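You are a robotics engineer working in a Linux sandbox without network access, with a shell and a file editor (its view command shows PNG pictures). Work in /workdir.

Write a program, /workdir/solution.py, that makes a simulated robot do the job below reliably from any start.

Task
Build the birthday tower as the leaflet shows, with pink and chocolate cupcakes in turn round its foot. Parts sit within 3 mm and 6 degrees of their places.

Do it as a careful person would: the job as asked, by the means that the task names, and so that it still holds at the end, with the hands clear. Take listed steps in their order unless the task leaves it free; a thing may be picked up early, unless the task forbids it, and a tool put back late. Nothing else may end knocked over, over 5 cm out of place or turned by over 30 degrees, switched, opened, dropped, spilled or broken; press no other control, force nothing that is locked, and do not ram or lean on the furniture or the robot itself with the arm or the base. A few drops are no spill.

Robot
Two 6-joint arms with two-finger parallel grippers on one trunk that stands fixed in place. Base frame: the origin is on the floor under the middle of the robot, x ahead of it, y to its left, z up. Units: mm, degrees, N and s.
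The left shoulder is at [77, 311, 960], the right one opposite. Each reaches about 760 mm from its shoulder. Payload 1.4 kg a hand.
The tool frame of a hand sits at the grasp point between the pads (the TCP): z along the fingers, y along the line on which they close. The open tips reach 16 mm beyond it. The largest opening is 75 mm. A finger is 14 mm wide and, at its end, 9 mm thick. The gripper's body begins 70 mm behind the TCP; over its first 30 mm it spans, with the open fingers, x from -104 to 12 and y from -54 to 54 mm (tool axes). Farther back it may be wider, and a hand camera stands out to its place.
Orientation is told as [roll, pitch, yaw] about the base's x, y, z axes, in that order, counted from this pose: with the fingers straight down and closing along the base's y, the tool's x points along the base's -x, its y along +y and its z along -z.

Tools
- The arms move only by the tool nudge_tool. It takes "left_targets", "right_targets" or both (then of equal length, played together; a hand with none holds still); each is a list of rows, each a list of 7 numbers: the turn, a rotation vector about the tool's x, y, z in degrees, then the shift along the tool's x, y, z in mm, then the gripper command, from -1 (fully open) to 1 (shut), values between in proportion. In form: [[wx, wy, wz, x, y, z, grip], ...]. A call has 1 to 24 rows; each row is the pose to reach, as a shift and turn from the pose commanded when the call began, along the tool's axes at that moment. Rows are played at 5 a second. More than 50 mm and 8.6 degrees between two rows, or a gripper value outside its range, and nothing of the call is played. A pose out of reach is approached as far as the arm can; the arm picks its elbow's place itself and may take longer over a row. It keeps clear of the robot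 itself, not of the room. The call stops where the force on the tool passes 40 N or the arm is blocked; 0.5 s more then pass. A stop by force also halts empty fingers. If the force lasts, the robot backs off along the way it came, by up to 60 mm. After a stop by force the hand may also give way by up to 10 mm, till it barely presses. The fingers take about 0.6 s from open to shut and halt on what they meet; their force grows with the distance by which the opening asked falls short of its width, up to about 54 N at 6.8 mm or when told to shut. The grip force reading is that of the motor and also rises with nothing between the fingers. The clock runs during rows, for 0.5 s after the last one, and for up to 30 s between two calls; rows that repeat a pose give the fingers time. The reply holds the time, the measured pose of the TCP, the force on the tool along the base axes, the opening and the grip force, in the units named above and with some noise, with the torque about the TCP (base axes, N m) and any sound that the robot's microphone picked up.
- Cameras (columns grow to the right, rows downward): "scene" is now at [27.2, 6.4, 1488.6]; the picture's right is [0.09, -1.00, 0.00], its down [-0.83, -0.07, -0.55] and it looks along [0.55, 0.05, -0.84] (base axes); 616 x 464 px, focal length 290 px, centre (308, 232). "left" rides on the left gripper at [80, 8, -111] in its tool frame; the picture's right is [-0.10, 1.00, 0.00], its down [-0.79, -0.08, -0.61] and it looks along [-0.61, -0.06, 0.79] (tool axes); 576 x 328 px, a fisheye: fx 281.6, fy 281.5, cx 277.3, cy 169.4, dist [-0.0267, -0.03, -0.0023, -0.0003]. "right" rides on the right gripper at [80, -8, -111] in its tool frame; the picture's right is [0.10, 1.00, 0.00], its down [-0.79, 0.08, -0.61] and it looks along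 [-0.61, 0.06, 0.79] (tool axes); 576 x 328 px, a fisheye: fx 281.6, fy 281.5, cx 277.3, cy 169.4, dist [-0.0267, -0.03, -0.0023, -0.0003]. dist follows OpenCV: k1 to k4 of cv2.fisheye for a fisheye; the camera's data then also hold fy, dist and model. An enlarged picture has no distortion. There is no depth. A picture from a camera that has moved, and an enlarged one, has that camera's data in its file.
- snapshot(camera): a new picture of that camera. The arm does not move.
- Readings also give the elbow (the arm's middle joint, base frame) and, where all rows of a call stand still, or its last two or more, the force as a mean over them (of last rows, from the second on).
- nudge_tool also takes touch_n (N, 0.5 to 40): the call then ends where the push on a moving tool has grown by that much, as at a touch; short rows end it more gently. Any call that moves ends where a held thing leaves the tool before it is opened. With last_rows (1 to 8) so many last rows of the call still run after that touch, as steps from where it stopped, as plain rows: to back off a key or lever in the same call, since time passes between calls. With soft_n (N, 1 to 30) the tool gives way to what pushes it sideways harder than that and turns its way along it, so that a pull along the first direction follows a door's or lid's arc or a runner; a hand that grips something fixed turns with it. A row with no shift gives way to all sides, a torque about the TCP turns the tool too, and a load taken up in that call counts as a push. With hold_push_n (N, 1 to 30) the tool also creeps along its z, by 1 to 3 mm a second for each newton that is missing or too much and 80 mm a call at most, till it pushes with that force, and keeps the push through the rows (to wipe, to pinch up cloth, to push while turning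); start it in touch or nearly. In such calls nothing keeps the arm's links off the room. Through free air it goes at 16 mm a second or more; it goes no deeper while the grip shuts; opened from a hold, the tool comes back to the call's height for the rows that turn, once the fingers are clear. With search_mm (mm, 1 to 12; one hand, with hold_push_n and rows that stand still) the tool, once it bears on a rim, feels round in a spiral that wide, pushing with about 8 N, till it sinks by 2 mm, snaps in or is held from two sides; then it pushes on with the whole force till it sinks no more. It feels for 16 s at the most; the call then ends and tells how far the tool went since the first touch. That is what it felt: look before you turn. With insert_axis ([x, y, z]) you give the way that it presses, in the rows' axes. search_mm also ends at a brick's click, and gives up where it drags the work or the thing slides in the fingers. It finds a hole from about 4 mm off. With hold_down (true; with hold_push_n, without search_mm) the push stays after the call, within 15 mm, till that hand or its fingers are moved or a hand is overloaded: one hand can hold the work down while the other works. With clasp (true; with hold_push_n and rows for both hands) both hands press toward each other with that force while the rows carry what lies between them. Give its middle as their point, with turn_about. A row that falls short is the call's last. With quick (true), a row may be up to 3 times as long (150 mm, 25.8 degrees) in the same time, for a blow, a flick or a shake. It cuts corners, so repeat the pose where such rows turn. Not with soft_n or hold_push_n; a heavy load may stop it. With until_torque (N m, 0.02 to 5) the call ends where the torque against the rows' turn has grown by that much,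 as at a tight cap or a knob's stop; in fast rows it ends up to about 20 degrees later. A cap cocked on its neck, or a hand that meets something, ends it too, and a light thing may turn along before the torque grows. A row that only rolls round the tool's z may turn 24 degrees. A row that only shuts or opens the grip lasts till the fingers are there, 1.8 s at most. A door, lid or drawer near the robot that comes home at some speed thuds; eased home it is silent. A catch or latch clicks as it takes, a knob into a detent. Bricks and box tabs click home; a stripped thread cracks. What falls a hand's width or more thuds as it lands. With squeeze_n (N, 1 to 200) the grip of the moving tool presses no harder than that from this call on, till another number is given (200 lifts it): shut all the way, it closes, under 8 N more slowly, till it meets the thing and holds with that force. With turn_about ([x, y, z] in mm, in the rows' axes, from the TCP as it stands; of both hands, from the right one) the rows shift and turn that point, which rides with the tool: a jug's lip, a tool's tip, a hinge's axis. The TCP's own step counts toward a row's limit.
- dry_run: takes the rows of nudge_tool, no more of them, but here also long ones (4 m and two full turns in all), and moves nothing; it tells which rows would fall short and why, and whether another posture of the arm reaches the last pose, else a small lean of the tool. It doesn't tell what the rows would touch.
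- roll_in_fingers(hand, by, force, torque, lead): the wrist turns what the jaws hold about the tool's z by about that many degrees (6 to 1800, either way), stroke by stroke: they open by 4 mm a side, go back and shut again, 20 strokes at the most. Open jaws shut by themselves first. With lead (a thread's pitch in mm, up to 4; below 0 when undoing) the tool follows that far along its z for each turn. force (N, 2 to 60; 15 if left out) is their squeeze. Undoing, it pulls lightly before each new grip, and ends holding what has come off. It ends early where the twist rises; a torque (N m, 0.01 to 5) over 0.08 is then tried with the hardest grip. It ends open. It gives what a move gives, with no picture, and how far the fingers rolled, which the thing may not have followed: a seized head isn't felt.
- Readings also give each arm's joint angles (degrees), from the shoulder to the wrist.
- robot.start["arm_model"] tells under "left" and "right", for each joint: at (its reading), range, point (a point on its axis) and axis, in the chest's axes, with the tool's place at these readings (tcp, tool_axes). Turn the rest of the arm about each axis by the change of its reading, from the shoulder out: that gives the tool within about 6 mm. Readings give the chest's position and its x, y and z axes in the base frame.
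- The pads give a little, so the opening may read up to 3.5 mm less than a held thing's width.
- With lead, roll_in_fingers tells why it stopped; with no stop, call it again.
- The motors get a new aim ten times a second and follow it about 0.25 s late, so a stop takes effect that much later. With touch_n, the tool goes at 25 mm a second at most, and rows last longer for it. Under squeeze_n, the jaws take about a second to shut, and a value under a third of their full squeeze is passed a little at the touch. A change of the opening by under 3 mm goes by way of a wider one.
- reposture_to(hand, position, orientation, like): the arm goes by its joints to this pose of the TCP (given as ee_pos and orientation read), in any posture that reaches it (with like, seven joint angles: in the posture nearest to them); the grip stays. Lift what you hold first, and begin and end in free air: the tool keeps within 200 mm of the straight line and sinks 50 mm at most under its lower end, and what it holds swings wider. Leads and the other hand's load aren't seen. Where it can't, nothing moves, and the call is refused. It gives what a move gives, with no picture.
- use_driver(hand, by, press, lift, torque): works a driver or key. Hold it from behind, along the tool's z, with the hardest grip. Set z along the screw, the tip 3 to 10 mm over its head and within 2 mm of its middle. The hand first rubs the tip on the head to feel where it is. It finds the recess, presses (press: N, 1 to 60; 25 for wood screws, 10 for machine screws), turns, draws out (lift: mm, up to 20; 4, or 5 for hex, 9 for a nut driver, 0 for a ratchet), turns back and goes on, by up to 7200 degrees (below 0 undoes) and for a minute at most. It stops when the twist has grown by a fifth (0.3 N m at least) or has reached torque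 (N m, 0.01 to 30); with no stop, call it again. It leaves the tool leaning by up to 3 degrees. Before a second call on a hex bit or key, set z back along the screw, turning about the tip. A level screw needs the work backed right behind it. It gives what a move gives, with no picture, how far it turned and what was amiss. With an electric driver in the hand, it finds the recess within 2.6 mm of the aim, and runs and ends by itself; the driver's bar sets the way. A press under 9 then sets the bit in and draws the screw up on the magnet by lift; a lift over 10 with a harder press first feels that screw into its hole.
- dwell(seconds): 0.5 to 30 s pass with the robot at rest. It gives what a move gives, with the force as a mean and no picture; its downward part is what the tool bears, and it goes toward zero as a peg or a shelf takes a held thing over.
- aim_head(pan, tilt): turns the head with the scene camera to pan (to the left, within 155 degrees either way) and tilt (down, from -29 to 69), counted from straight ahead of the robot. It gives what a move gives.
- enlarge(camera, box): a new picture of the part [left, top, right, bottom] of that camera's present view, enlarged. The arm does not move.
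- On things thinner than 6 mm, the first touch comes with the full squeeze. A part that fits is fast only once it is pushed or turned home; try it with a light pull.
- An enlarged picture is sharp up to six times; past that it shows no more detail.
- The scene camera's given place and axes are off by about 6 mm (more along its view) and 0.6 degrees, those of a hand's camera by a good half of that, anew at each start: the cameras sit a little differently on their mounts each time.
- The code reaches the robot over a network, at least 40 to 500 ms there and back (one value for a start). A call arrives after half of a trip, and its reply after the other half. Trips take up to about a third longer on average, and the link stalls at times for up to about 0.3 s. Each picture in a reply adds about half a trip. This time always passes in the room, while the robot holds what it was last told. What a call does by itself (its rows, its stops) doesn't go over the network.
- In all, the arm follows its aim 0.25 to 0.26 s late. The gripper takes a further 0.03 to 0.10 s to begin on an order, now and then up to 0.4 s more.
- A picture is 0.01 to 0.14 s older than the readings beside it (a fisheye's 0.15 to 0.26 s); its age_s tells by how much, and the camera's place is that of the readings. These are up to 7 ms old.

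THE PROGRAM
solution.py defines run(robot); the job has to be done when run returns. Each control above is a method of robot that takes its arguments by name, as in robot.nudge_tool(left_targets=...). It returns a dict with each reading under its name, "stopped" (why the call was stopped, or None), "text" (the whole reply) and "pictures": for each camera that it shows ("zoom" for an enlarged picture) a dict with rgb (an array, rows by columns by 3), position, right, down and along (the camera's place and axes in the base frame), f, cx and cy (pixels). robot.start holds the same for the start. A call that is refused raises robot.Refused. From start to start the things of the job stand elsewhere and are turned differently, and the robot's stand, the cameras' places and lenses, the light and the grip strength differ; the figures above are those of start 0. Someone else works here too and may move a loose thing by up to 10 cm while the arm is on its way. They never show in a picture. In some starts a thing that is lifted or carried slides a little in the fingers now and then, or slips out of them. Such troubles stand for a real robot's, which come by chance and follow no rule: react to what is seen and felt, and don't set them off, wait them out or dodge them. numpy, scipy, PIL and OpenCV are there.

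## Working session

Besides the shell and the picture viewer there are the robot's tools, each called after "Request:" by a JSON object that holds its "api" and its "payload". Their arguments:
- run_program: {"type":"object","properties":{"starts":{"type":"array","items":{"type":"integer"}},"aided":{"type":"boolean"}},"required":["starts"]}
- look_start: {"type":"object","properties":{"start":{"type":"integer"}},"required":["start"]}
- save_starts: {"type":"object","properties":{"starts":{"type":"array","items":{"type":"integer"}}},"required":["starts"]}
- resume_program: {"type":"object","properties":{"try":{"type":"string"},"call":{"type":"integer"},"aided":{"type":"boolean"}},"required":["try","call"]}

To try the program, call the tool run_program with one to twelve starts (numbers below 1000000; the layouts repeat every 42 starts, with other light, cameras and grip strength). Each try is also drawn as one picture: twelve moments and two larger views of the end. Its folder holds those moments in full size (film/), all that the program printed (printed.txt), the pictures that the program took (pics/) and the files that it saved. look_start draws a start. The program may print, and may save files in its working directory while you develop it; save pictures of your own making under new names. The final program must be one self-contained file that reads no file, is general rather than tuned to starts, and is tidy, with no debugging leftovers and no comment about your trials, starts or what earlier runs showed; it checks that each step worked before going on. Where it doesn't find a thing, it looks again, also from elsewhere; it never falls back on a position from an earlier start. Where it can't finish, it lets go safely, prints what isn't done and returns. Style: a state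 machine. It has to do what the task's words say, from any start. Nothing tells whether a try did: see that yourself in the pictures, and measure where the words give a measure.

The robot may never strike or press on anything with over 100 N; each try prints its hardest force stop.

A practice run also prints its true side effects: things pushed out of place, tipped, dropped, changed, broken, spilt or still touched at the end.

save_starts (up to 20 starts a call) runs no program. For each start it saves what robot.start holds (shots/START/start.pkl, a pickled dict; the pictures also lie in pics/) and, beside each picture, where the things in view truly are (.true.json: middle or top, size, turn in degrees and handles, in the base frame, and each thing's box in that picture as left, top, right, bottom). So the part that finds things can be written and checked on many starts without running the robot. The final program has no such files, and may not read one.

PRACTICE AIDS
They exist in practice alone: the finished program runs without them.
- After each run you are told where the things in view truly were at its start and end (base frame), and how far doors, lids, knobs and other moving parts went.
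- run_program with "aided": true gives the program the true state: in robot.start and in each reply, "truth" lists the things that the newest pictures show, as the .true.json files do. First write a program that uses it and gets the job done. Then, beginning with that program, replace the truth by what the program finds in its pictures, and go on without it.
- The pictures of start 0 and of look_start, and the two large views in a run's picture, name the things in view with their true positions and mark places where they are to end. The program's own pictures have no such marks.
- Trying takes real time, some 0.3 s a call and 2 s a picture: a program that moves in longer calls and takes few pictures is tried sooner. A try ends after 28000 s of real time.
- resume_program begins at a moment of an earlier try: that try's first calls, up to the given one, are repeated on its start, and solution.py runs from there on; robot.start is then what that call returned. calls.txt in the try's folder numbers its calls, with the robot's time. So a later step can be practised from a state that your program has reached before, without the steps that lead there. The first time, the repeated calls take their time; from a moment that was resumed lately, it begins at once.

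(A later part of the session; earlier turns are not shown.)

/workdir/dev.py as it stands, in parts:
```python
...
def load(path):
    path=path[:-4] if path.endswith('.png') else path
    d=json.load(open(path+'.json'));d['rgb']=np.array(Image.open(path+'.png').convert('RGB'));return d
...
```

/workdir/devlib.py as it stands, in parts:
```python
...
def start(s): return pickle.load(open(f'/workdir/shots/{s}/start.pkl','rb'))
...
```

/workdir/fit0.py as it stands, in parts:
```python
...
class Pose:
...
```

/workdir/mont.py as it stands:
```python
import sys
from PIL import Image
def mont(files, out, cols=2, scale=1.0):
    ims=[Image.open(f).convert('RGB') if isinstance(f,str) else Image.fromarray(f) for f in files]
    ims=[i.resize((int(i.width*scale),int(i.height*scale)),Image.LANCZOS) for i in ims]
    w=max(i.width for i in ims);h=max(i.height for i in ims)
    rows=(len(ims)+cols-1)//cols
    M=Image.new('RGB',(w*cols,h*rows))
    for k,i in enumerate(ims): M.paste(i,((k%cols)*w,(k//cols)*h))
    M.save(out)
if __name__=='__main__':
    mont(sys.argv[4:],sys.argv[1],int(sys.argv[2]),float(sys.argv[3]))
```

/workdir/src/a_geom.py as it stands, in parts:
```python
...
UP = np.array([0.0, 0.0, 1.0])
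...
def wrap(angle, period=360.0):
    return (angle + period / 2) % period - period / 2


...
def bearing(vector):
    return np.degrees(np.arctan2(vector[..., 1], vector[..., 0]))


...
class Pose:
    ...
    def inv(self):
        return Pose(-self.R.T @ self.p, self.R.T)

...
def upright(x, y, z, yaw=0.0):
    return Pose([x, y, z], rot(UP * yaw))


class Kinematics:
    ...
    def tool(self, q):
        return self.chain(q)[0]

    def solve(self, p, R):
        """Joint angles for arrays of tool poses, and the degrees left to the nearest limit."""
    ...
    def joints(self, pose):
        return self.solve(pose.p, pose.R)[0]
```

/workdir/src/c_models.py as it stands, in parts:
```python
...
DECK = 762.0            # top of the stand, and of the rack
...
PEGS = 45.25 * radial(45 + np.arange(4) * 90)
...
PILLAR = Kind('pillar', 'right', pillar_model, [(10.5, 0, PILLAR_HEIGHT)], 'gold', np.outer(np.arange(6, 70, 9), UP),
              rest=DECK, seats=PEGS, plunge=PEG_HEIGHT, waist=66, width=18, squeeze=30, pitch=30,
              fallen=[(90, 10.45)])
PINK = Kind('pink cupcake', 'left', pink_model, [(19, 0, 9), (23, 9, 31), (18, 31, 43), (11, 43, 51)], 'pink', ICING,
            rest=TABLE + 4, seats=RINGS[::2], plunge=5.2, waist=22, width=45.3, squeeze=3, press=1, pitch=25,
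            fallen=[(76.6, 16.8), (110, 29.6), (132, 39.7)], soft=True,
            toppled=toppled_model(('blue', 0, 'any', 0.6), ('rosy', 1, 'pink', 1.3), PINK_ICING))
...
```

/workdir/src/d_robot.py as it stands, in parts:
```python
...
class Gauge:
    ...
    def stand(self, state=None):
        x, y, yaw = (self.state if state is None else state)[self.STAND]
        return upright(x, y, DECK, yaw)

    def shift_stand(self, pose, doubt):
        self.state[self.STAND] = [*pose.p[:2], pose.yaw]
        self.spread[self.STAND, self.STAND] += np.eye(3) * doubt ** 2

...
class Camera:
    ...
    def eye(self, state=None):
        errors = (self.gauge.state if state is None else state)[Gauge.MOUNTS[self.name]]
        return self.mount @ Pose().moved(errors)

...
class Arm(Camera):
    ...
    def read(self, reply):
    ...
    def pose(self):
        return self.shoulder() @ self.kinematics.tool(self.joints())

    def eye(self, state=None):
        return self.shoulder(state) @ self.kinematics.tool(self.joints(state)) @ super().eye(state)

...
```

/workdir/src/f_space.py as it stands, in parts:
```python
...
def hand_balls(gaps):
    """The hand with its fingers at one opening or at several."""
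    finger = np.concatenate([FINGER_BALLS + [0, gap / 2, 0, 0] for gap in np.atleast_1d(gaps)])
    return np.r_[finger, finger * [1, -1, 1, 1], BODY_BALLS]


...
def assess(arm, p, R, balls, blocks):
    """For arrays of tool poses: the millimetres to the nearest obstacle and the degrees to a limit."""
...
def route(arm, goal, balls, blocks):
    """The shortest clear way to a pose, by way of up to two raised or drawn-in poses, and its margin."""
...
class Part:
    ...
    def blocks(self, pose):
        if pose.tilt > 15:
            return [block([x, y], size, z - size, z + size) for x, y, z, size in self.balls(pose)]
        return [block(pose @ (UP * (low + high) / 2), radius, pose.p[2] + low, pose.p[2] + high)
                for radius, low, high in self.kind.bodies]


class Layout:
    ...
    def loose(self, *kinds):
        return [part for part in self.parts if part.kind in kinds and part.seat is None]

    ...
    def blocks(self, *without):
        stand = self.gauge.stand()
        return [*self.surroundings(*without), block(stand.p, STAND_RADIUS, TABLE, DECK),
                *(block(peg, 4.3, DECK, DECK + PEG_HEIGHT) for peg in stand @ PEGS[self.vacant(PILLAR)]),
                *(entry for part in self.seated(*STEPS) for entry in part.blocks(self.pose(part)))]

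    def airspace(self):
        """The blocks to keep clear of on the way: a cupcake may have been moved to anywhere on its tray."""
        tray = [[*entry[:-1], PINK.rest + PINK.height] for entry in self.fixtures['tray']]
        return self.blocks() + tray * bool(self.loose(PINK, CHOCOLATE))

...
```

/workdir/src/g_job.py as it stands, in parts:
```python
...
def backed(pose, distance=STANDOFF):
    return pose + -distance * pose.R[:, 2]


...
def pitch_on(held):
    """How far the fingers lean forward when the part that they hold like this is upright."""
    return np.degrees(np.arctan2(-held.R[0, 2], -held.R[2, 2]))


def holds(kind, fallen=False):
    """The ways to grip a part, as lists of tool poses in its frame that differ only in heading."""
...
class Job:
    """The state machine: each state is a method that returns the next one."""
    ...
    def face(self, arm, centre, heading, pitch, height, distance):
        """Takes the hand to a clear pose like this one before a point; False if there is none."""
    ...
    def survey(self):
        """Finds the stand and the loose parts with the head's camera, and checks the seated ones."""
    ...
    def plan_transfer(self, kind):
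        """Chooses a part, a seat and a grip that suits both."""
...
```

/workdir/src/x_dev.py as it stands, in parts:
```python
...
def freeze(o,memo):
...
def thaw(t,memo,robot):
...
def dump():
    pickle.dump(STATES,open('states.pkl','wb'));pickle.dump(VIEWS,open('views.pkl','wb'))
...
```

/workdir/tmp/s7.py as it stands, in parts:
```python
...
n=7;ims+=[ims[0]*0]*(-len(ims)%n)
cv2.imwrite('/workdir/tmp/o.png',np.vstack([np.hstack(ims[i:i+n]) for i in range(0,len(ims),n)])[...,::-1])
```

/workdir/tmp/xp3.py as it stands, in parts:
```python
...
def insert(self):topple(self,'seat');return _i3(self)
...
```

View /workdir/runs/073_start36/film.png

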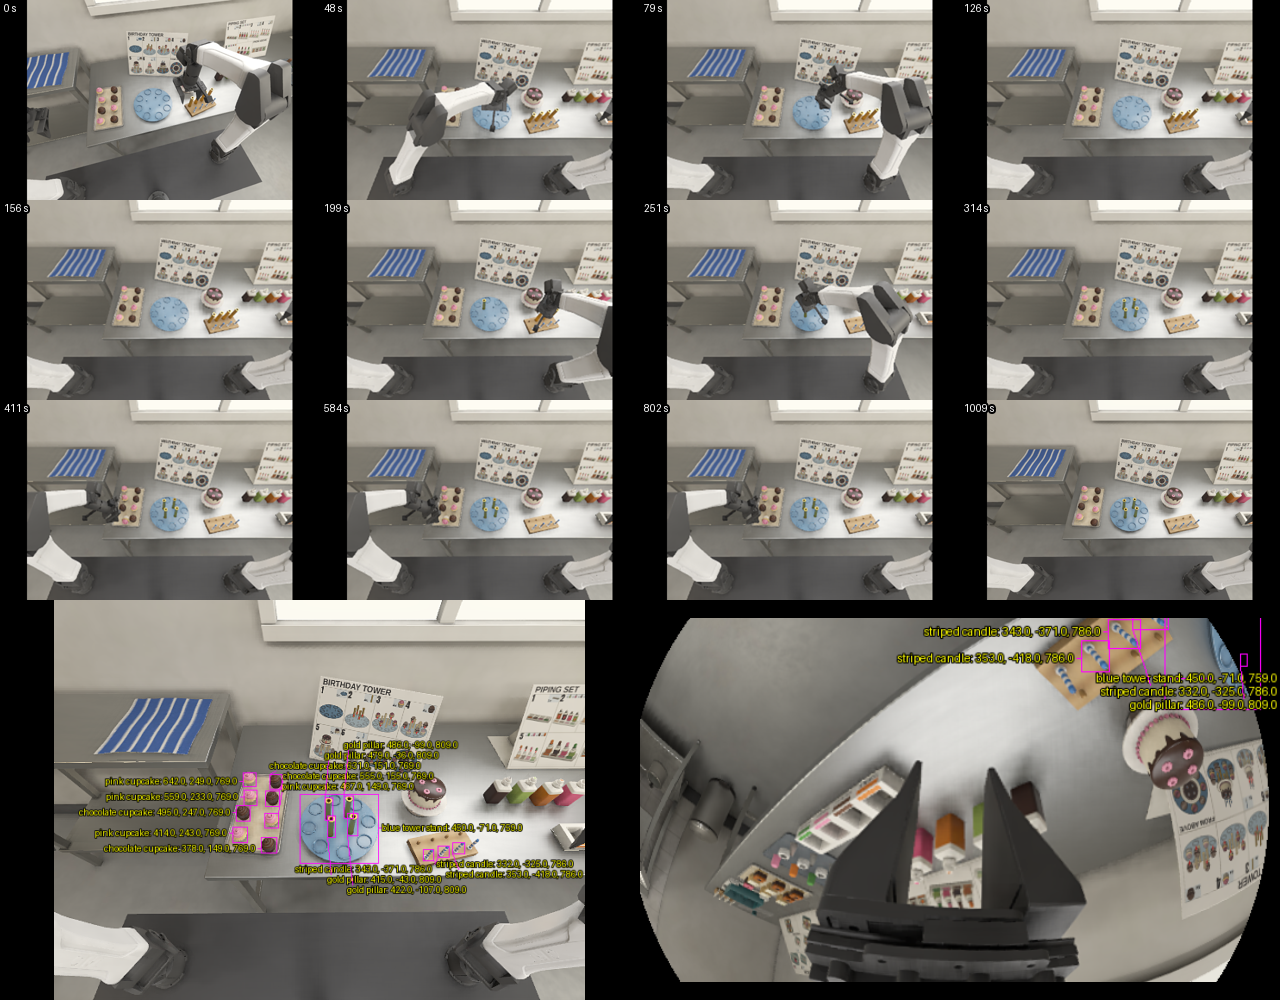

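```bash
cd /workdir; sed -n 150,250p runs/073_start36/calls.txt | awk '{printf "%s %s %s | ", $1,$2,$4} END{print ""}'; ls runs/073_start36/pics | grep png | tr '\n' ' '; cat runs/073_start36/pics/260_zoom.json; cat devlib.py | head -60
```

```text
150 322.4 nudge_tool | 151 324.2 dwell | 152 326.0 dwell | 153 327.9 dwell | 154 329.7 dwell | 155 331.4 dwell | 156 333.8 nudge_tool | 157 336.8 nudge_tool | 158 338.6 dwell | 159 340.5 dwell | 160 342.3 dwell | 161 344.1 dwell | 162 345.9 dwell | 163 347.8 dwell | 164 349.6 dwell | 165 351.4 dwell | 166 353.2 dwell | 167 355.1 dwell | 168 356.9 dwell | 169 358.7 dwell | 170 360.5 dwell | 171 361.7 nudge_tool | 172 363.5 nudge_tool | 173 365.3 dwell | 174 369.4 nudge_tool | 175 371.2 dwell | 176 372.3 reposture_to | 177 372.6 enlarge | 178 373.1 enlarge | 179 373.5 enlarge | 180 373.9 enlarge | 181 374.4 enlarge | 182 374.8 enlarge | 183 410.5 nudge_tool | 184 411.5 nudge_tool | 185 411.8 enlarge | 186 416.9 nudge_tool | 187 420.1 nudge_tool | 188 422.0 nudge_tool | 189 427.8 nudge_tool | 190 429.0 nudge_tool | 191 430.1 reposture_to | 192 430.4 enlarge | 193 430.8 enlarge | 194 431.3 enlarge | 195 431.8 enlarge | 196 432.3 enlarge | 197 432.7 enlarge | 198 468.4 nudge_tool | 199 469.4 nudge_tool | 200 469.7 enlarge | 201 475.3 nudge_tool | 202 478.6 nudge_tool | 203 480.5 nudge_tool | 204 486.2 nudge_tool | 205 487.4 nudge_tool | 206 488.4 reposture_to | 207 488.8 enlarge | 208 489.2 enlarge | 209 489.7 enlarge | 210 490.1 enlarge | 211 490.6 enlarge | 212 491.0 enlarge | 213 526.8 nudge_tool | 214 527.8 nudge_tool | 215 528.1 enlarge | 216 533.9 nudge_tool | 217 537.2 nudge_tool | 218 539.1 nudge_tool | 219 544.8 nudge_tool | 220 546.0 nudge_tool | 221 547.0 reposture_to | 222 547.3 enlarge | 223 547.8 enlarge | 224 548.3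 enlarge | 225 548.7 enlarge | 226 549.2 enlarge | 227 549.7 enlarge | 228 584.0 nudge_tool | 229 585.1 nudge_tool | 230 585.4 enlarge | 231 589.6 nudge_tool | 232 592.3 nudge_tool | 233 594.2 nudge_tool | 234 599.9 nudge_tool | 235 601.2 nudge_tool | 236 602.3 reposture_to | 237 602.5 enlarge | 238 603.0 enlarge | 239 603.4 enlarge | 240 603.9 enlarge | 241 604.4 enlarge | 242 604.8 enlarge | 243 633.5 nudge_tool | 244 634.5 nudge_tool | 245 634.9 enlarge | 246 638.8 nudge_tool | 247 642.1 nudge_tool | 248 644.0 nudge_tool | 249 649.8 nudge_tool | 250 651.0 nudge_tool | 
000_left.png 000_right.png 000_scene.png 004_scene.png 005_zoom.png 006_zoom.png 007_zoom.png 008_zoom.png 009_zoom.png 010_zoom.png 014_zoom.png 015_zoom.png 018_zoom.png 021_zoom.png 025_zoom.png 027_zoom.png 034_zoom.png 035_zoom.png 038_zoom.png 041_zoom.png 043_zoom.png 046_zoom.png 051_zoom.png 052_zoom.png 053_zoom.png 054_zoom.png 055_zoom.png 056_zoom.png 061_zoom.png 072_zoom.png 079_zoom.png 088_zoom.png 094_zoom.png 099_zoom.png 103_zoom.png 110_zoom.png 117_zoom.png 122_zoom.png 125_zoom.png 131_zoom.png 137_zoom.png 141_zoom.png 145_zoom.png 153_zoom.png 158_zoom.png 162_zoom.png 166_zoom.png 167_zoom.png 168_zoom.png 169_zoom.png 170_zoom.png 171_zoom.png 175_zoom.png 207_zoom.png 208_zoom.png 209_zoom.png 210_zoom.png 211_zoom.png 212_zoom.png 216_zoom.png 223_zoom.png 224_zoom.png 225_zoom.png 226_zoom.png 227_zoom.png 229_zoom.png 233_zoom.png 240_zoom.png 241_zoom.png 242_zoom.png 243_zoom.png 244_zoom.png 245_zoom.png 249_zoom.png 256_zoom.png 257_zoom.png 258_zoom.png 259_zoom.png 260_zoom.png 261_zoom.png 265_zoom.png 272_zoom.png 273_zoom.png 274_zoom.png 275_zoom.png 276_zoom.png 277_zoom.png 281_zoom.png 288_zoom.png 289_zoom.png 290_zoom.png 291_zoom.png 292_zoom.png 293_zoom.png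 297_zoom.png 304_zoom.png 305_zoom.png 306_zoom.png 307_zoom.png 308_zoom.png 309_zoom.png 313_zoom.png 320_zoom.png 321_zoom.png 322_zoom.png 323_zoom.png 324_zoom.png 325_zoom.png 329_zoom.png 336_zoom.png 337_zoom.png 338_zoom.png 339_zoom.png 340_zoom.png 341_zoom.png 345_zoom.png 352_zoom.png 353_zoom.png 354_zoom.png 355_zoom.png 356_zoom.png 357_zoom.png 361_zoom.png 364_zoom.png 368_zoom.png 371_zoom.png {"position": [29.4, -0.1, 1490.8], "right": [-0.0021, -1.0, 0.0], "down": [-0.8196, 0.0017, -0.573], "along": [0.573, -0.0012, -0.8196], "f": 1181.5, "cx": 288.0, "cy": -72.0, "age_s": 0.111}import pickle,glob,sys,time,os
for _f in sorted(glob.glob('/workdir/src/[a-k]_*.py')): exec(compile(open(_f).read(),_f,'exec'))
from dev import *
from mont import mont
np.set_printoptions(precision=2,suppress=True,linewidth=200)
def start(s): return pickle.load(open(f'/workdir/shots/{s}/start.pkl','rb'))
def tool_read(r,side): return Pose(r[side+'_ee_pos'],Rotation.from_euler('xyz',r[side+'_orientation'],degrees=True).as_matrix()@FINGERS_DOWN)
def draw(view,sights,k=1,rgb=None,rad=1.2):
    im=cv2.resize(view.lens['rgb'] if rgb is None else rgb,None,fx=k,fy=k,interpolation=cv2.INTER_CUBIC)
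    for s in sights:
        u=view.project(s.pose@s.outline.points)
        for p,m,o in zip(u,s.met,view.shows(u)):
            if o: cv2.circle(im,tuple(int(x) for x in (p*k+(k-1)/2)*16),int(16*rad),(0,255,0) if m else (255,0,0),-1,cv2.LINE_AA,4)
    return im
def crop(im,view,pts,k=1,pad=25):
    u=view.project(np.array(pts))*k;a=np.maximum(u.min(0)-pad,0).astype(int);b=(u.max(0)+pad).astype(int)
    return im[a[1]:b[1],a[0]:b[0]]
_d=open('/workdir/src/x_dev.py').read()
exec(_d[_d.index('def freeze'):_d.index('def mark')]);exec(_d[_d.index('class _Spy'):_d.index('_settle=')])
def note(*a): print(*[np.round(x,2) if isinstance(x,(np.ndarray,float)) else x for x in a])
def views(run): return {v['call']:v for v in pickle.load(open(f'/workdir/runs/{run}/views.pkl','rb'))}
def mkview(d,fingers=True):
    j=thaw(d['job'],{},None)
    v=View({**d['lens'],'rgb':cv2.imdecode(d['lens']['rgb'],1)},Pose(*d['pose']),d['cast'])
    if d['cam']!='scene' and fingers:
        a=j.arms[d['cam']]
        for side in (-1,1):v.cover(a.pose@((FINGER_HULL+[0,a.gap/2,0])*[1,side,1]))
    return v,j
PANOS=[0,4,6,11,12,15,17,18,5,8,9,2]
def pano(s):
    d=pickle.load(open(f'/workdir/runs/011_start{s}/pano.pkl','rb'));im=d['pic']['rgb']+1.;tiles=[im[j*464:j*464+464,i*616:i*616+616] for j in range(2) for i in range(3)]
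    for k in (0,2,3,4,5):tiles[k]*=np.median(tiles[k-3][-1]/tiles[k][0] if k>2 else tiles[1][:,-(k>0)]/tiles[k][:,-(k==0)])
    d['pic']['rgb']=np.clip(im,0,255).astype('u1');return View(d['pic'],camera_pose(d['pic']),d['cast']),d['t0']
def pano2(s):
    f=f'/workdir/tmp/pose{s}.pkl';v,T=pano(s)
    if not os.path.exists(f):
        S=spot_stand(v);t=T[0];tp=upright(*t['centre'][:2],DECK,S.pose.yaw-wrap(S.pose.yaw-t['yaw'],90))
        P=tp@S.pose.inv()@v.pose;pickle.dump((P.p,P.R),open(f,'wb'))
    v.pose=Pose(*pickle.load(open(f,'rb')));return v,T
class _R:
    def __init__(s,st):s.start=st
def fakejob(s):
    f=f'/workdir/tmp/job{s}.pkl'
    v,T=pano2(s);j=Job(_R(start(s)));L=j.layout
    if not os.path.exists(f):
        S=spot_stand(v);P={k.name:[(x.pose.p,x.pose.yaw) for x in spot(v,k,WORKSPACE+UP*k.rest) if norm((x.pose.p-S.pose.p)[:2])>127][:len(k.seats)] for k in STEPS}
        pickle.dump(((S.pose.p,S.pose.yaw),P),open(f,'wb'))
    S,P=pickle.load(open(f,'rb'));j.gauge.shift_stand(upright(*S[0],S[1]),1)
    for k in STEPS:L.parts+=[Part(k,upright(*p[:2],k.rest,y)) for p,y in P[k.name]]
    L.note_fixtures(v);j.berth=L.berth();return j,v
def scatter(x,y,c,W=600,H=450):
    im=np.full((H,W,3),255,'u1');x=np.array(x,float);y=np.array(y,float)
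    fx=lambda v:int(50+(v-x.min())/(np.ptp(x)+1e-9)*(W-70));fy=lambda v:int(H-30-(v-y.min())/(np.ptp(y)+1e-9)*(H-50))
    for t in np.linspace(0,1,6):
        a=x.min()+t*np.ptp(x);b=y.min()+t*np.ptp(y)
        cv2.line(im,(fx(a),0),(fx(a),H-25),(220,)*3);cv2.line(im,(45,fy(b)),(W,fy(b)),(220,)*3)
        cv2.putText(im,'%.3g'%a if abs(a)<100 else '%.0f'%a,(fx(a)-15,H-8),0,0.4,(0,0,0));cv2.putText(im,'%.3g'%b if abs(b)<100 else '%.0f'%b,(2,fy(b)+4),0,0.4,(0,0,0))
    for a,b,k in zip(x,y,c):cv2.circle(im,(fx(a),fy(b)),3,[(0,160,0),(255,0,0),(0,0,255),(0,0,0),(255,140,0)][int(k)],-1)
    return im
```

```bash
cd /workdir; ls runs/073_start36/pics | grep png | tail -12 | tr '\n' ' '; python3 - <<'E'
import cv2,json,glob,numpy as np
d='runs/073_start36/pics/'
ims=[]
for n in [175,208,211,216,233,361,364,368,371]:
    im=cv2.imread(d+'%03d_zoom.png'%n);j=json.load(open(d+'%03d_zoom.json'%n));print(n,im.shape,j['position'],j['along'])
    im=cv2.resize(im,(520,400));cv2.putText(im,str(n),(5,25),0,0.9,(0,255,255),2);ims.append(im)
cv2.imwrite('tmp/o.png',np.vstack([np.hstack(ims[i:i+3]) for i in (0,3,6)]))
E
```

```text
341_zoom.png 345_zoom.png 352_zoom.png 353_zoom.png 354_zoom.png 355_zoom.png 356_zoom.png 357_zoom.png 361_zoom.png 364_zoom.png 368_zoom.png 371_zoom.png 175 (576, 576, 3) [288.1, 282.0, 895.5] [0.7699, -0.2527, -0.5861]
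208 (464, 616, 3) [29.4, -0.1, 1490.8] [0.573, -0.0012, -0.8196]
211 (464, 616, 3) [29.4, -0.1, 1490.8] [0.573, -0.0012, -0.8196]
216 (576, 576, 3) [347.1, 366.2, 887.0] [0.2429, -0.9199, -0.3077]
233 (576, 576, 3) [349.0, 366.1, 887.4] [0.2414, -0.9221, -0.3027]
361 (576, 576, 3) [346.4, 366.0, 888.3] [0.2449, -0.92, -0.3062]
364 (576, 576, 3) [341.1, 343.0, 848.3] [0.2468, -0.9256, -0.2869]
368 (576, 576, 3) [314.9, 351.7, 811.7] [0.3928, -0.9129, -0.1103]
371 (576, 576, 3) [303.4, 324.1, 852.9] [0.5065, -0.8024, -0.3158]
```

View /workdir/tmp/o.png

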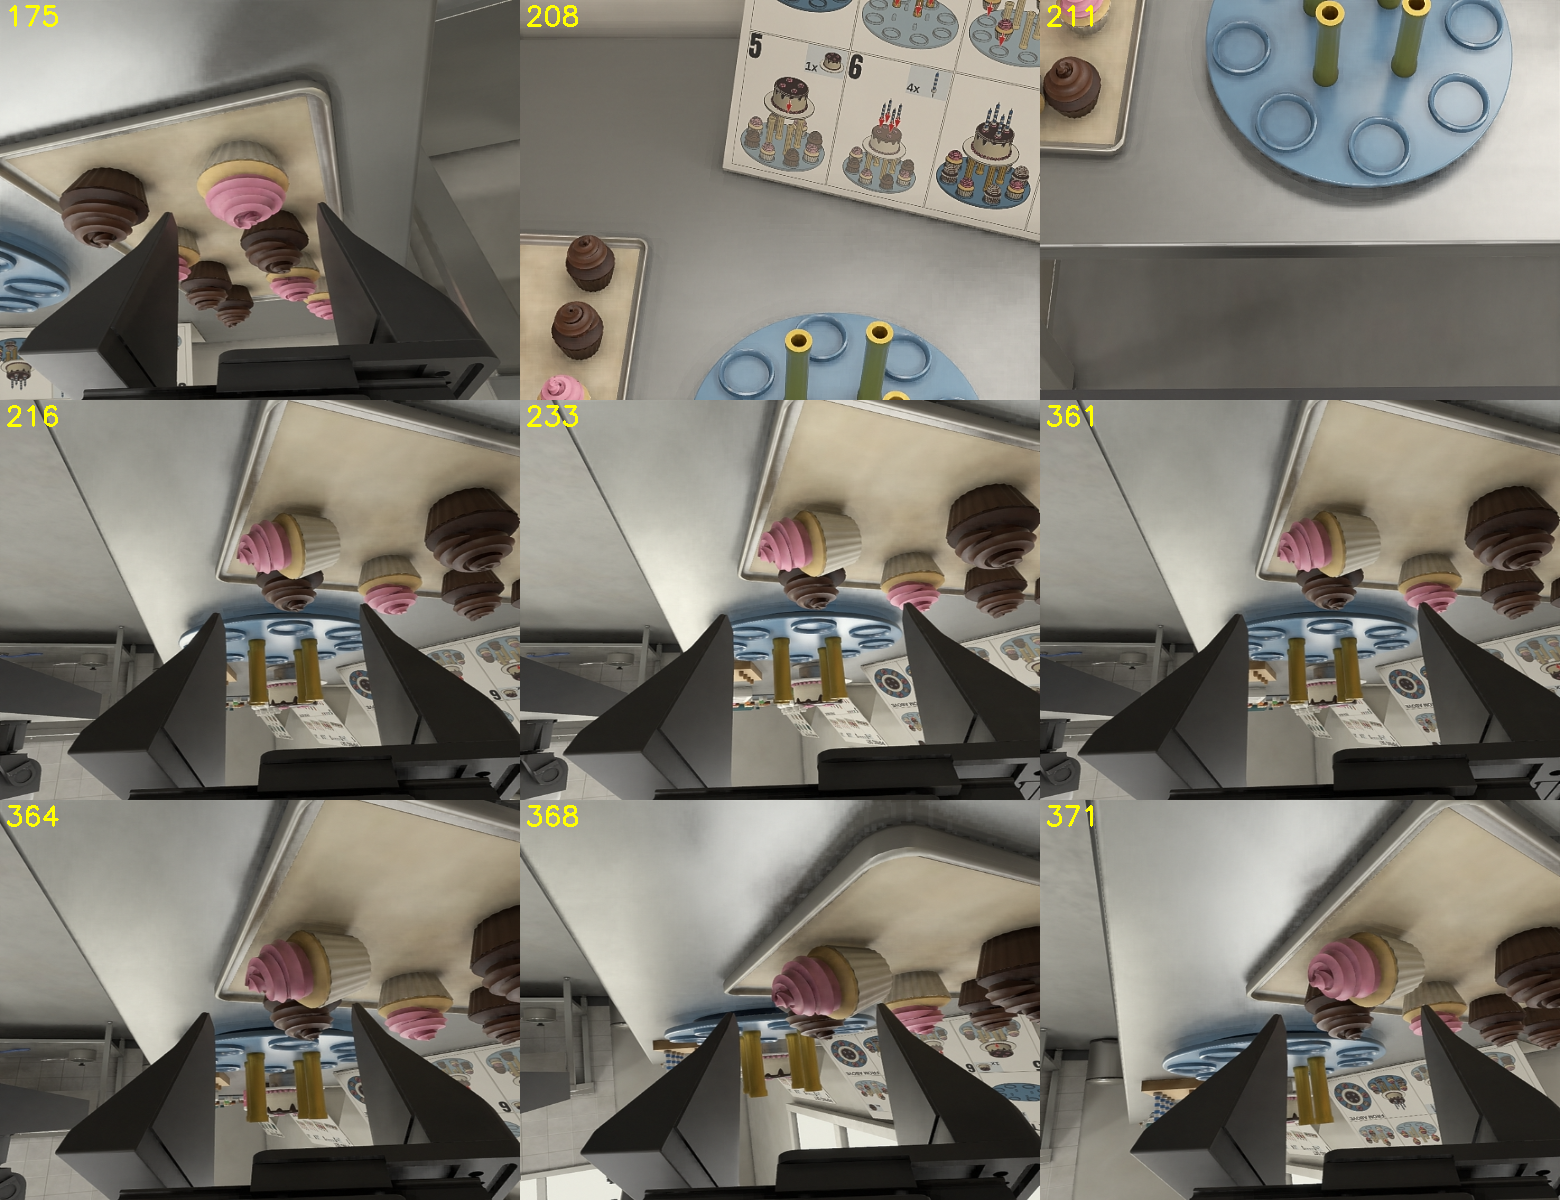

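Request:
{"api": "save_starts", "payload": {"starts": [36]}}

```text
shots/36: start.pkl, pics/000_scene.true.json, pics/000_right.true.json, pics/000_left.true.json
```

```bash
cd /workdir; export OMP_NUM_THREADS=1; cat > tmp/r36.py <<'E'
import sys;sys.path.insert(0,'/workdir')
from devlib import *
import json
D='/workdir/runs/073_start36/pics/'
def pic(n,k='zoom'):
    j=json.load(open(D+'%03d_%s.json'%(n,k)));j={a:(np.array(b) if isinstance(b,list) else b) for a,b in j.items()}
    j['rgb']=cv2.imread(D+'%03d_%s.png'%(n,k))[...,::-1].copy();return j
class R:
    Refused=KeyError
    def __init__(s):s.start=start(36);s.q=[]
    def aim_head(s,**k):pass
    def snapshot(s,**k):return {'pictures':{'scene':pic(4,'scene')}}
    def enlarge(s,**k):return {'pictures':{'zoom':pic(s.q.pop(0))}}
r=R();j=Job(r);j.park=lambda *a:None
t=time.time();r.q=list(range(5,11));j.survey();print('t',time.time()-t)
for a in j.arms.values():a.calibrated=True
L=j.layout
for i,p in enumerate(L.loose(PILLAR)):p.seat=i;p.pose=Pose(PEGS[i])
j.step=PINK;j.part=L.parts[0];j.gauge.shift_stand(upright(450,-71,DECK,j.gauge.stand().yaw),10)
t=time.time();r.q=list(range(207,213));print(j.survey(),'t',time.time()-t)
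for p in L.parts:print(p.kind.name,p.seat,p.pose.p,p.pose.tilt,bearing(p.pose.R[:,2]),p.upset)
del j.park
j.robot=None
for a in [*j.arms.values(),j.scene]:a.robot=None
pickle.dump(freeze(j,{}),open('/workdir/tmp/j36.pkl','wb'))
E
sleep 8; python3 tmp/r36.py
```

```text
survey stand 0.99 [448.17 -80.71   1.75   0.12   0.7    9.5 ]
survey pillar 4 (np.float64(0.96), [383.0, -308.0, 762.0]) (np.float64(0.96), [404.0, -401.0, 762.0]) (np.float64(0.93), [414.0, -448.0, 762.0]) (np.float64(0.88), [393.0, -355.0, 762.0])
survey cake 1 (np.float64(0.85), [542.0, -356.0, 785.0])
survey candle 4 (np.float64(0.79), [344.0, -365.0, 762.0]) (np.float64(0.79), [334.0, -319.0, 762.0]) (np.float64(0.79), [355.0, -412.0, 762.0]) (np.float64(0.61), [372.0, -468.0, 762.0])
survey pink cupcake 4 (np.float64(0.8), [407.0, 250.0, 744.0]) (np.float64(0.73), [480.0, 166.0, 744.0]) (np.float64(0.71), [560.0, 241.0, 744.0]) (np.float64(0.7), [644.0, 257.0, 744.0])
survey chocolate cupcake 4 (np.float64(1.0), [556.0, 163.0, 744.0]) (np.float64(1.0), [484.0, 245.0, 744.0]) (np.float64(0.98), [632.0, 160.0, 744.0]) (np.float64(0.98), [404.0, 171.0, 744.0])
counter [[np.float64(900.0), np.float64(630.0), np.float64(1.0), np.float64(0.0), 300, 300, 0, 0, 900.0]]
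t 15.144330978393555
survey stand 0.98 [ 0.16  6.47  0.24 -0.02  0.07 -2.72]
seated pillar 0.76 [ 1.21 -0.84  0.08 -0.37 -0.17 -0.  ]
seated pillar 0.79 [ 1.12  1.02  0.05  0.18 -0.45  0.  ]
seated pillar 0.79 [ 1.36 -0.71  0.06 -0.27 -0.38 -0.  ]
seated pillar 0.79 [ 1.45 -0.42  0.09 -0.33 -0.38 -0.  ]
survey pillar 0
survey cake 1 (np.float64(0.87), [542.0, -356.0, 785.0])
survey candle 4 (np.float64(0.81), [334.0, -318.0, 762.0]) (np.float64(0.79), [345.0, -365.0, 762.0]) (np.float64(0.79), [355.0, -412.0, 762.0]) (np.float64(0.61), [372.0, -468.0, 762.0])
fallen (np.float64(0.73), np.float64(0.73), [560.0, 241.0, 744.0], 0) (np.float64(0.73), np.float64(0.73), [644.0, 257.0, 745.0], 0) (np.float64(0.7), np.float64(0.7), [480.0, 166.0, 744.0], 0) (np.float64(0.96), np.float64(0.96), [414.0, 211.0, 761.0], 75) (np.float64(0.76), np.float64(0.76), [629.0, 258.0, 784.0], 131) (np.float64(0.68), np.float64(0.68), [461.0, 159.0, 776.0], 114) (np.float64(0.65), np.float64(0.65), [606.0, 252.0, 774.0], 110) (np.float64(0.52), np.float64(0.52), [728.0, -202.0, 769.0], 110)
survey pink cupcake 4 (np.float64(0.73), [560.0, 241.0, 744.0]) (np.float64(0.73), [644.0, 257.0, 744.0]) (np.float64(0.69), [480.0, 166.0, 744.0])
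survey chocolate cupcake 4 (np.float64(1.0), [557.0, 163.0, 744.0]) (np.float64(0.98), [633.0, 160.0, 744.0]) (np.float64(0.98), [404.0, 168.0, 744.0]) (np.float64(0.98), [484.0, 245.0, 744.0])
<bound method Job.choose of <devlib.Job object at 0x7f31d14e2270>> t 30.030351161956787
pillar 0 [32. 32.  0.] 0.0 0.0 False
pillar 1 [-32.  32.   0.] 0.0 0.0 False
pillar 2 [-32. -32.   0.] 0.0 0.0 False
pillar 3 [ 32. -32.   0.] 0.0 0.0 False
cake None [ 542.44 -355.82  785.  ] 0.0 0.0 False
candle None [ 334.37 -318.35  762.  ] 0.0 0.0 False
candle None [ 344.81 -365.17  762.  ] 0.0 0.0 False
candle None [ 355.12 -411.99  762.  ] 0.0 0.0 False
candle None [ 372.29 -468.05  762.  ] 0.0 0.0 False
pink cupcake None [414.06 211.47 760.6 ] 75.41820585071278 -178.0174292279191 True
pink cupcake None [560.39 240.87 744.  ] 0.0 0.0 False
pink cupcake None [644.19 256.76 744.  ] 0.0 0.0 False
pink cupcake None [479.86 166.49 744.  ] 0.0 0.0 False
chocolate cupcake None [556.64 163.43 744.  ] 0.0 0.0 False
chocolate cupcake None [632.72 159.64 744.  ] 0.0 0.0 False
chocolate cupcake None [404.43 167.73 744.  ] 0.0 0.0 False
chocolate cupcake None [484.35 245.37 744.  ] 0.0 0.0 False
```

```bash
cd /workdir; export OMP_NUM_THREADS=1; cat > tmp/r36b.py <<'E'
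import sys;sys.path.insert(0,'/workdir')
from devlib import *
j=thaw(pickle.load(open('/workdir/tmp/j36.pkl','rb')),{},None);L=j.layout
arm=j.arm=j.arms['left']
def put(pose):arm.motors=arm.solve(pose.p,pose.R)[0];arm.play*=0
def travel(a,goal):put(goal);print('at',goal.p,goal.R[:,2])
j.travel=travel
part=[p for p in L.loose(PINK) if p.fallen][0];kind=PINK
middle=part.pose@kind.middle;ahead=bearing(middle-arm.base)
heading = ahead + np.clip(wrap(bearing(part.pose.R[:, 2]) + 90 - ahead, 180), -55, 55)
j.face(arm, middle, heading, 35, middle[2] + 50, 40)
print(arm.eye().p,arm.joints())
arm.gap=58.3
for k in range(5):
    j.plan_transfer(PINK);tool=part.pose@j.hold;goal=backed(tool)
    print('tool',tool.p,tool.R[:,2],tool.R[:,1],'x',tool.R[:,0],arm.solve(goal.p,goal.R))
    balls=hand_balls(arm.gap)
    print(assess(arm,goal.p[None],goal.R[None],balls,L.airspace()),assess(arm,goal.p[None],goal.R[None],balls,L.blocks()))
    t=time.time()
    try:w,m=route(arm,goal,balls,L.airspace());print('ok',m,[x.p for x in w])
    except Setback as e:print(e);arm.shunned.append(arm.pose)
    print(time.time()-t)
E
python3 tmp/r36b.py; sed -n '/^class Kinematics/,$p' src/a_geom.py
```

```text
at [375.84 248.25 847.02] [ 0.19 -0.54 -0.82]
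[339.93 371.34 891.93] [ -0.78  10.65 126.49  30.    57.16 -67.17]
plan pink cupcake [414.06 211.47 760.6 ] 1 -0.21 -30.0
tool [389.05 212.08 769.18] [ 0.75 -0.27 -0.61] [-0.18  0.8  -0.57] x [-0.64 -0.53 -0.55] (array([  1.89,  13.14, 167.21, -51.44,  75.87,  34.79]), np.float64(2.7937703706431307))
(array([-1.21]), array([2.79])) (array([21.21]), array([2.79]))
the left arm finds no clear way
1.9379215240478516
plan pink cupcake [414.06 211.47 760.6 ] 1 -0.72 -45.0
tool [389.34 207.12 766.5 ] [ 0.69  0.72 -0.07] [ 0.25 -0.15  0.96] x [-0.68  0.68  0.28] (array([ 52.94,  78.97,  81.56,  85.63, 169.77,  49.94]), np.float64(2.368359749640092))
(array([-58.78]), array([2.37])) (array([-58.78]), array([2.37]))
the left arm finds no clear way
1.9411492347717285
plan pink cupcake [414.06 211.47 760.6 ] 1 -2.19 -30.0
tool [388.89 212.63 768.65] [ 0.78 -0.38 -0.5 ] [-0.22  0.58 -0.78] x [-0.59 -0.72 -0.37] (array([ -7.97,  30.93, 169.19, -75.16,  61.16,  46.33]), np.float64(0.8068067610149683))
(array([1.72]), array([0.81])) (array([14.54]), array([0.81]))
the left arm finds no clear way
2.02131986618042
plan pink cupcake [414.06 211.47 760.6 ] 1 -0.21 -30.0
tool [389.05 212.08 769.18] [ 0.75 -0.27 -0.61] [-0.18  0.8  -0.57] x [-0.64 -0.53 -0.55] (array([  1.89,  13.14, 167.21, -51.44,  75.87,  34.79]), np.float64(2.7937703706431307))
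(array([-1.21]), array([2.79])) (array([21.21]), array([2.79]))
the left arm finds no clear way
1.9450325965881348
plan pink cupcake [414.06 211.47 760.6 ] 1 -2.19 -30.0
tool [388.89 212.63 768.65] [ 0.78 -0.38 -0.5 ] [-0.22  0.58 -0.78] x [-0.59 -0.72 -0.37] (array([ -7.97,  30.93, 169.19, -75.16,  61.16,  46.33]), np.float64(0.8068067610149683))
(array([1.72]), array([0.81])) (array([14.54]), array([0.81]))
the left arm finds no clear way
1.623582363128662
class Kinematics:
    """A turning base, three parallel joints and a two-joint wrist."""

    JOINTS = [0, 1, 3, 4, 5, 6]
    HOME = np.array([0.0, 0.0, 90.0, 90.0, 90.0, 0.0])
    STRAIGHT, FOLDED = 14.0, 170.0      # the elbow's angle with the arm stretched out, and touching itself

    def __init__(self, model, chest):
        self.zero = np.array(model['at'])[self.JOINTS]
        self.limits = np.array(model['range'])[self.JOINTS]
        self.limits[2, 1] = self.FOLDED
        self.points = np.array(model['point'])[self.JOINTS] + chest
        self.axes = np.array(model['axis'])[self.JOINTS]
        self.axes /= norm(self.axes, axis=1)[:, None]
        self.tip = Pose(np.array(model['tcp']) + chest,
                        Rotation.from_matrix(np.array(model['tool_axes']).T).as_matrix())
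        # Restate the chain at HOME, where all its axes lie along those of the base.
        self.tip, self.points, axes = self.chain(self.HOME)
        self.tip.R, self.axes, self.zero = np.round(self.tip.R), np.round(axes), self.HOME
        self.base = self.points[0]
        self.points[1:, 1] = self.base[1]
        self.points[4:] = [self.points[5, 0], self.base[1], self.points[4, 2]]
        self.wrist = self.tip.inv() @ self.points[5]
        self.signs = self.axes[range(6), [2, 1, 1, 1, 0, 2]]

    def chain(self, q):
        """The tool's pose, and a point and the direction of each joint's axis."""
        link, points, axes = Pose(), [], []
        for point, axis, angle in zip(self.points, self.axes, q - self.zero):
            points.append(link @ point)
            axes.append(link.R @ axis)
            turn = rot(axis * angle)
            link = link @ Pose(point - turn @ point, turn)
        return link @ self.tip, np.array(points), np.array(axes)

    def tool(self, q):
        return self.chain(q)[0]

    def solve(self, p, R):
        """Joint angles for arrays of tool poses, and the degrees left to the nearest limit."""
        wrist = p + R @ self.wrist - self.base
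        turn = np.arctan2(wrist[..., 1], wrist[..., 0])
        c, s, D = np.cos(turn)[..., None], np.sin(turn)[..., None], R @ self.tip.R.T
        ahead, aside = c * D[..., 0, :] + s * D[..., 1, :], c * D[..., 1, :] - s * D[..., 0, :]
        pitch = np.arctan2(ahead[..., 2], D[..., 2, 2])
        side = -np.arcsin(np.clip(aside[..., 2], -1, 1))
        roll = np.arctan2(aside[..., 0], aside[..., 1])
        # In the arm's plane a point is the complex number up + 1j * ahead.
        flat = (self.points - self.base) @ [1j, 0, 1]
        upper, fore, hand = np.diff(flat[1:5])
        span = wrist[..., 2] + 1j * norm(wrist[..., :2], axis=-1) - hand * np.exp(1j * pitch) - flat[1]
        cosine = (abs(span) ** 2 - abs(upper) ** 2 - abs(fore) ** 2) / (2 * abs(upper * fore))
        bend = np.degrees(np.arccos(np.clip(cosine, -1, 1)))
        elbow = np.radians(bend) - np.angle(fore / upper)
        shoulder = np.angle(span / (upper + fore * np.exp(1j * elbow)))
        turns = np.stack([turn, shoulder, elbow, pitch - shoulder - elbow, side, roll], -1)
        q = self.zero + self.signs * wrap(np.degrees(turns))
        room = np.minimum(q - self.limits[:, 0], self.limits[:, 1] - q).min(-1)
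        return q, np.minimum(room, np.where(cosine < 1, bend - 16, -16 - 100 * (cosine - 1)))

    def wrist_points(self, joints, p, R):
        """The middles of the two bulky wrist motors."""
        turns = (joints - self.zero) * self.signs
        ahead, pitch = radial(turns[..., 0]), np.radians(turns[..., 1:4].sum(-1))[..., None]
        top, back = ahead * np.cos(pitch) - UP * np.sin(pitch), ahead * np.sin(pitch) + UP * np.cos(pitch)
        wrist = p + R @ self.wrist
        return np.stack([wrist + 55 * top, wrist + norm(self.points[4] - self.points[3]) * back], -2)

    def joints(self, pose):
        return self.solve(pose.p, pose.R)[0]
```

```bash
cd /workdir; export OMP_NUM_THREADS=1; cat > tmp/r36c.py <<'E'
exec(open('/workdir/tmp/r36b.py').read().split('for k in range(5)')[0])
print(arm.kinematics.limits.T)
blocks=L.blocks(part)
for fam in holds(PINK,True):
    tools=[part.pose@h for h in fam]
    st=[[t,backed(t),t+UP*kind.lift] for t in tools]
    p=np.array([[s.p for s in r] for r in st]);R=np.array([[s.R for s in r] for r in st])
    c,room=assess(arm,p,R,hand_balls(kind.gaps),blocks)
    w=np.minimum(c.min(1)-2,room.min(1)-3)
    for b in np.argsort(-w)[:2]:print(round(pitch_on(fam[0].inv())),b*9,'w %.1f'%w[b],c[b],room[b],tools[b].R[:,2],tools[b].R[:,1],arm.solve(p[b,1],R[b,1])[0])
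E
python3 tmp/r36c.py
```

```text
at [375.84 248.25 847.02] [ 0.19 -0.54 -0.82]
[339.93 371.34 891.93] [ -0.78  10.65 126.49  30.    57.16 -67.17]
[[-148.  -88.    2.  -88.    2. -118.]
 [ 173.  118.  170.   88.  178.  118.]]
50 63 w -21.8 [-8.92 11.46 30.96] [ -8.01 -18.75  -8.01] [ 0.56 -0.66 -0.5 ] [ 0.24 -0.44  0.86] [ -10.14   34.71  168.56  -64.26   41.24 -136.75]
50 54 w -27.8 [-7.3  18.04 34.72] [-15.92 -24.78 -15.92] [ 0.53 -0.6  -0.6 ] [ 0.22 -0.58  0.78] [  -6.3    23.9   167.93  -49.5    48.94 -142.78]
55 72 w -23.4 [-9.93  4.99 27.2 ] [ -3.9  -20.37  -3.9 ] [ 0.52 -0.76 -0.39] [ 0.25 -0.3   0.92] [ -16.51   39.99  163.57  -59.38   28.62 -138.37]
55 270 w -26.1 [-24.09 -21.87  15.99] [-15.93  -3.7  -15.93] [ 0.53  0.84 -0.15] [-0.25 -0.01 -0.97] [  54.22   67.84   99.17   81.65  156.45 -121.7 ]
60 279 w -20.8 [-13.85  -2.02  11.9 ] [-17.8   -7.66 -17.8 ] [ 0.42  0.87 -0.26] [-0.24 -0.17 -0.96] [  52.38   63.3    97.3    78.61  149.73 -125.66]
60 81 w -26.0 [-13.95  -2.12  22.92] [ -0.74 -22.97   3.29] [ 0.48 -0.84 -0.26] [ 0.25 -0.15  0.96] [ -21.14   46.44  157.39  -53.25   17.09 -140.97]
65 279 w -16.3 [-14.34  -2.67   9.57] [-11.04  -3.99 -11.04] [ 0.34  0.91 -0.24] [-0.24 -0.17 -0.96] [  51.5    67.36   89.39   87.05  146.35 -121.99]
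65 288 w -22.4 [-11.65  -0.07  10.5 ] [-19.38 -11.04 -19.38] [ 0.31  0.87 -0.38] [-0.23 -0.32 -0.92] [  49.91   58.92   95.61   76.58  142.92 -129.04]
70 279 w -16.9 [-14.92  -5.25   7.25] [-6.11 -6.85 -6.11] [ 0.26  0.94 -0.23] [-0.24 -0.17 -0.96] [  50.46   71.53   81.21   94.85  142.99 -119.14]
70 288 w -17.6 [-11.95  -3.43   9.1 ] [-14.59  -8.23 -14.59] [ 0.23  0.9  -0.37] [-0.23 -0.32 -0.92] [  48.86   62.94   87.75   84.52  139.8  -126.23]
75 288 w -14.4 [-12.38  -6.81   7.41] [-10.83  -5.96 -10.83] [ 0.14  0.92 -0.36] [-0.23 -0.32 -0.92] [  47.69   67.2    79.52   92.1   136.69 -123.96]
75 297 w -20.7 [-9.32 -8.43  8.57] [-17.71 -12.28 -17.71] [ 0.11  0.86 -0.49] [-0.21 -0.46 -0.86] [  45.66   58.8    86.3    82.72  133.07 -130.28]
-55 216 w -8.0 [-6.02 31.81 34.16] [34.26 31.91 37.03] [ 0.4  -0.47 -0.79] [-0.18  0.8  -0.57] [ -6.17  16.36 138.09   1.39  59.38  18.31]
-55 225 w -8.2 [-6.22 25.   37.53] [32.69 30.4  34.48] [ 0.43 -0.57 -0.7 ] [-0.2   0.7  -0.69] [-11.25  20.36 139.6   -3.77  50.34  19.48]
-50 216 w -8.3 [-6.3  30.51 34.01] [28.92 25.35 31.58] [ 0.48 -0.43 -0.76] [-0.18  0.8  -0.57] [ -5.37  13.31 144.65  -7.92  61.46  21.8 ]
-50 225 w -8.4 [-6.38 23.94 37.37] [27.35 23.69 28.98] [ 0.5  -0.53 -0.69] [-0.2   0.7  -0.69] [-10.57  17.67 146.31 -14.21  52.49  23.96]
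-45 225 w -8.4 [-6.44 22.68 37.3 ] [22.43 17.35 23.79] [ 0.58 -0.48 -0.66] [-0.2   0.7  -0.69] [ -9.53  15.96 152.65 -25.04  55.28  28.32]
-45 216 w -8.6 [-6.62 28.97 33.94] [23.93 19.09 26.38] [ 0.55 -0.4  -0.73] [-0.18  0.8  -0.57] [ -4.22  11.08 150.91 -17.6   64.08  25.25]
-40 216 w -8.4 [-6.36 27.23 33.95] [19.34 13.18 21.45] [ 0.62 -0.36 -0.7 ] [-0.18  0.8  -0.57] [ -2.68   9.99 156.82 -27.86  67.3   28.59]
-40 225 w -8.4 [-6.41 21.33 37.3 ] [17.99 11.44 18.94] [ 0.64 -0.43 -0.63] [-0.2   0.7  -0.69] [ -8.03  15.58 158.56 -36.46  58.76  32.5 ]
-35 216 w -8.0 [-5.95 25.44 34.03] [15.22  7.71 16.82] [ 0.69 -0.31 -0.65] [-0.18  0.8  -0.57] [ -0.67  10.47 162.29 -38.99  71.21  31.79]
-35 225 w -8.3 [-6.28 20.04 37.38] [14.08  6.07 14.46] [ 0.7  -0.38 -0.6 ] [-0.2   0.7  -0.69] [ -6.    17.01 163.93 -48.77  63.03  36.44]
-30 216 w -7.8 [-5.76 21.21 34.19] [11.65  2.79 12.55] [ 0.75 -0.27 -0.61] [-0.18  0.8  -0.57] [  1.89  13.14 167.21 -51.44  75.87  34.79]
-30 225 w -8.1 [-6.06 18.8  37.53] [10.78  1.38 10.39] [ 0.76 -0.33 -0.56] [-0.2   0.7  -0.69] [ -3.33  20.86 168.62 -62.39  68.19  40.1 ]
```

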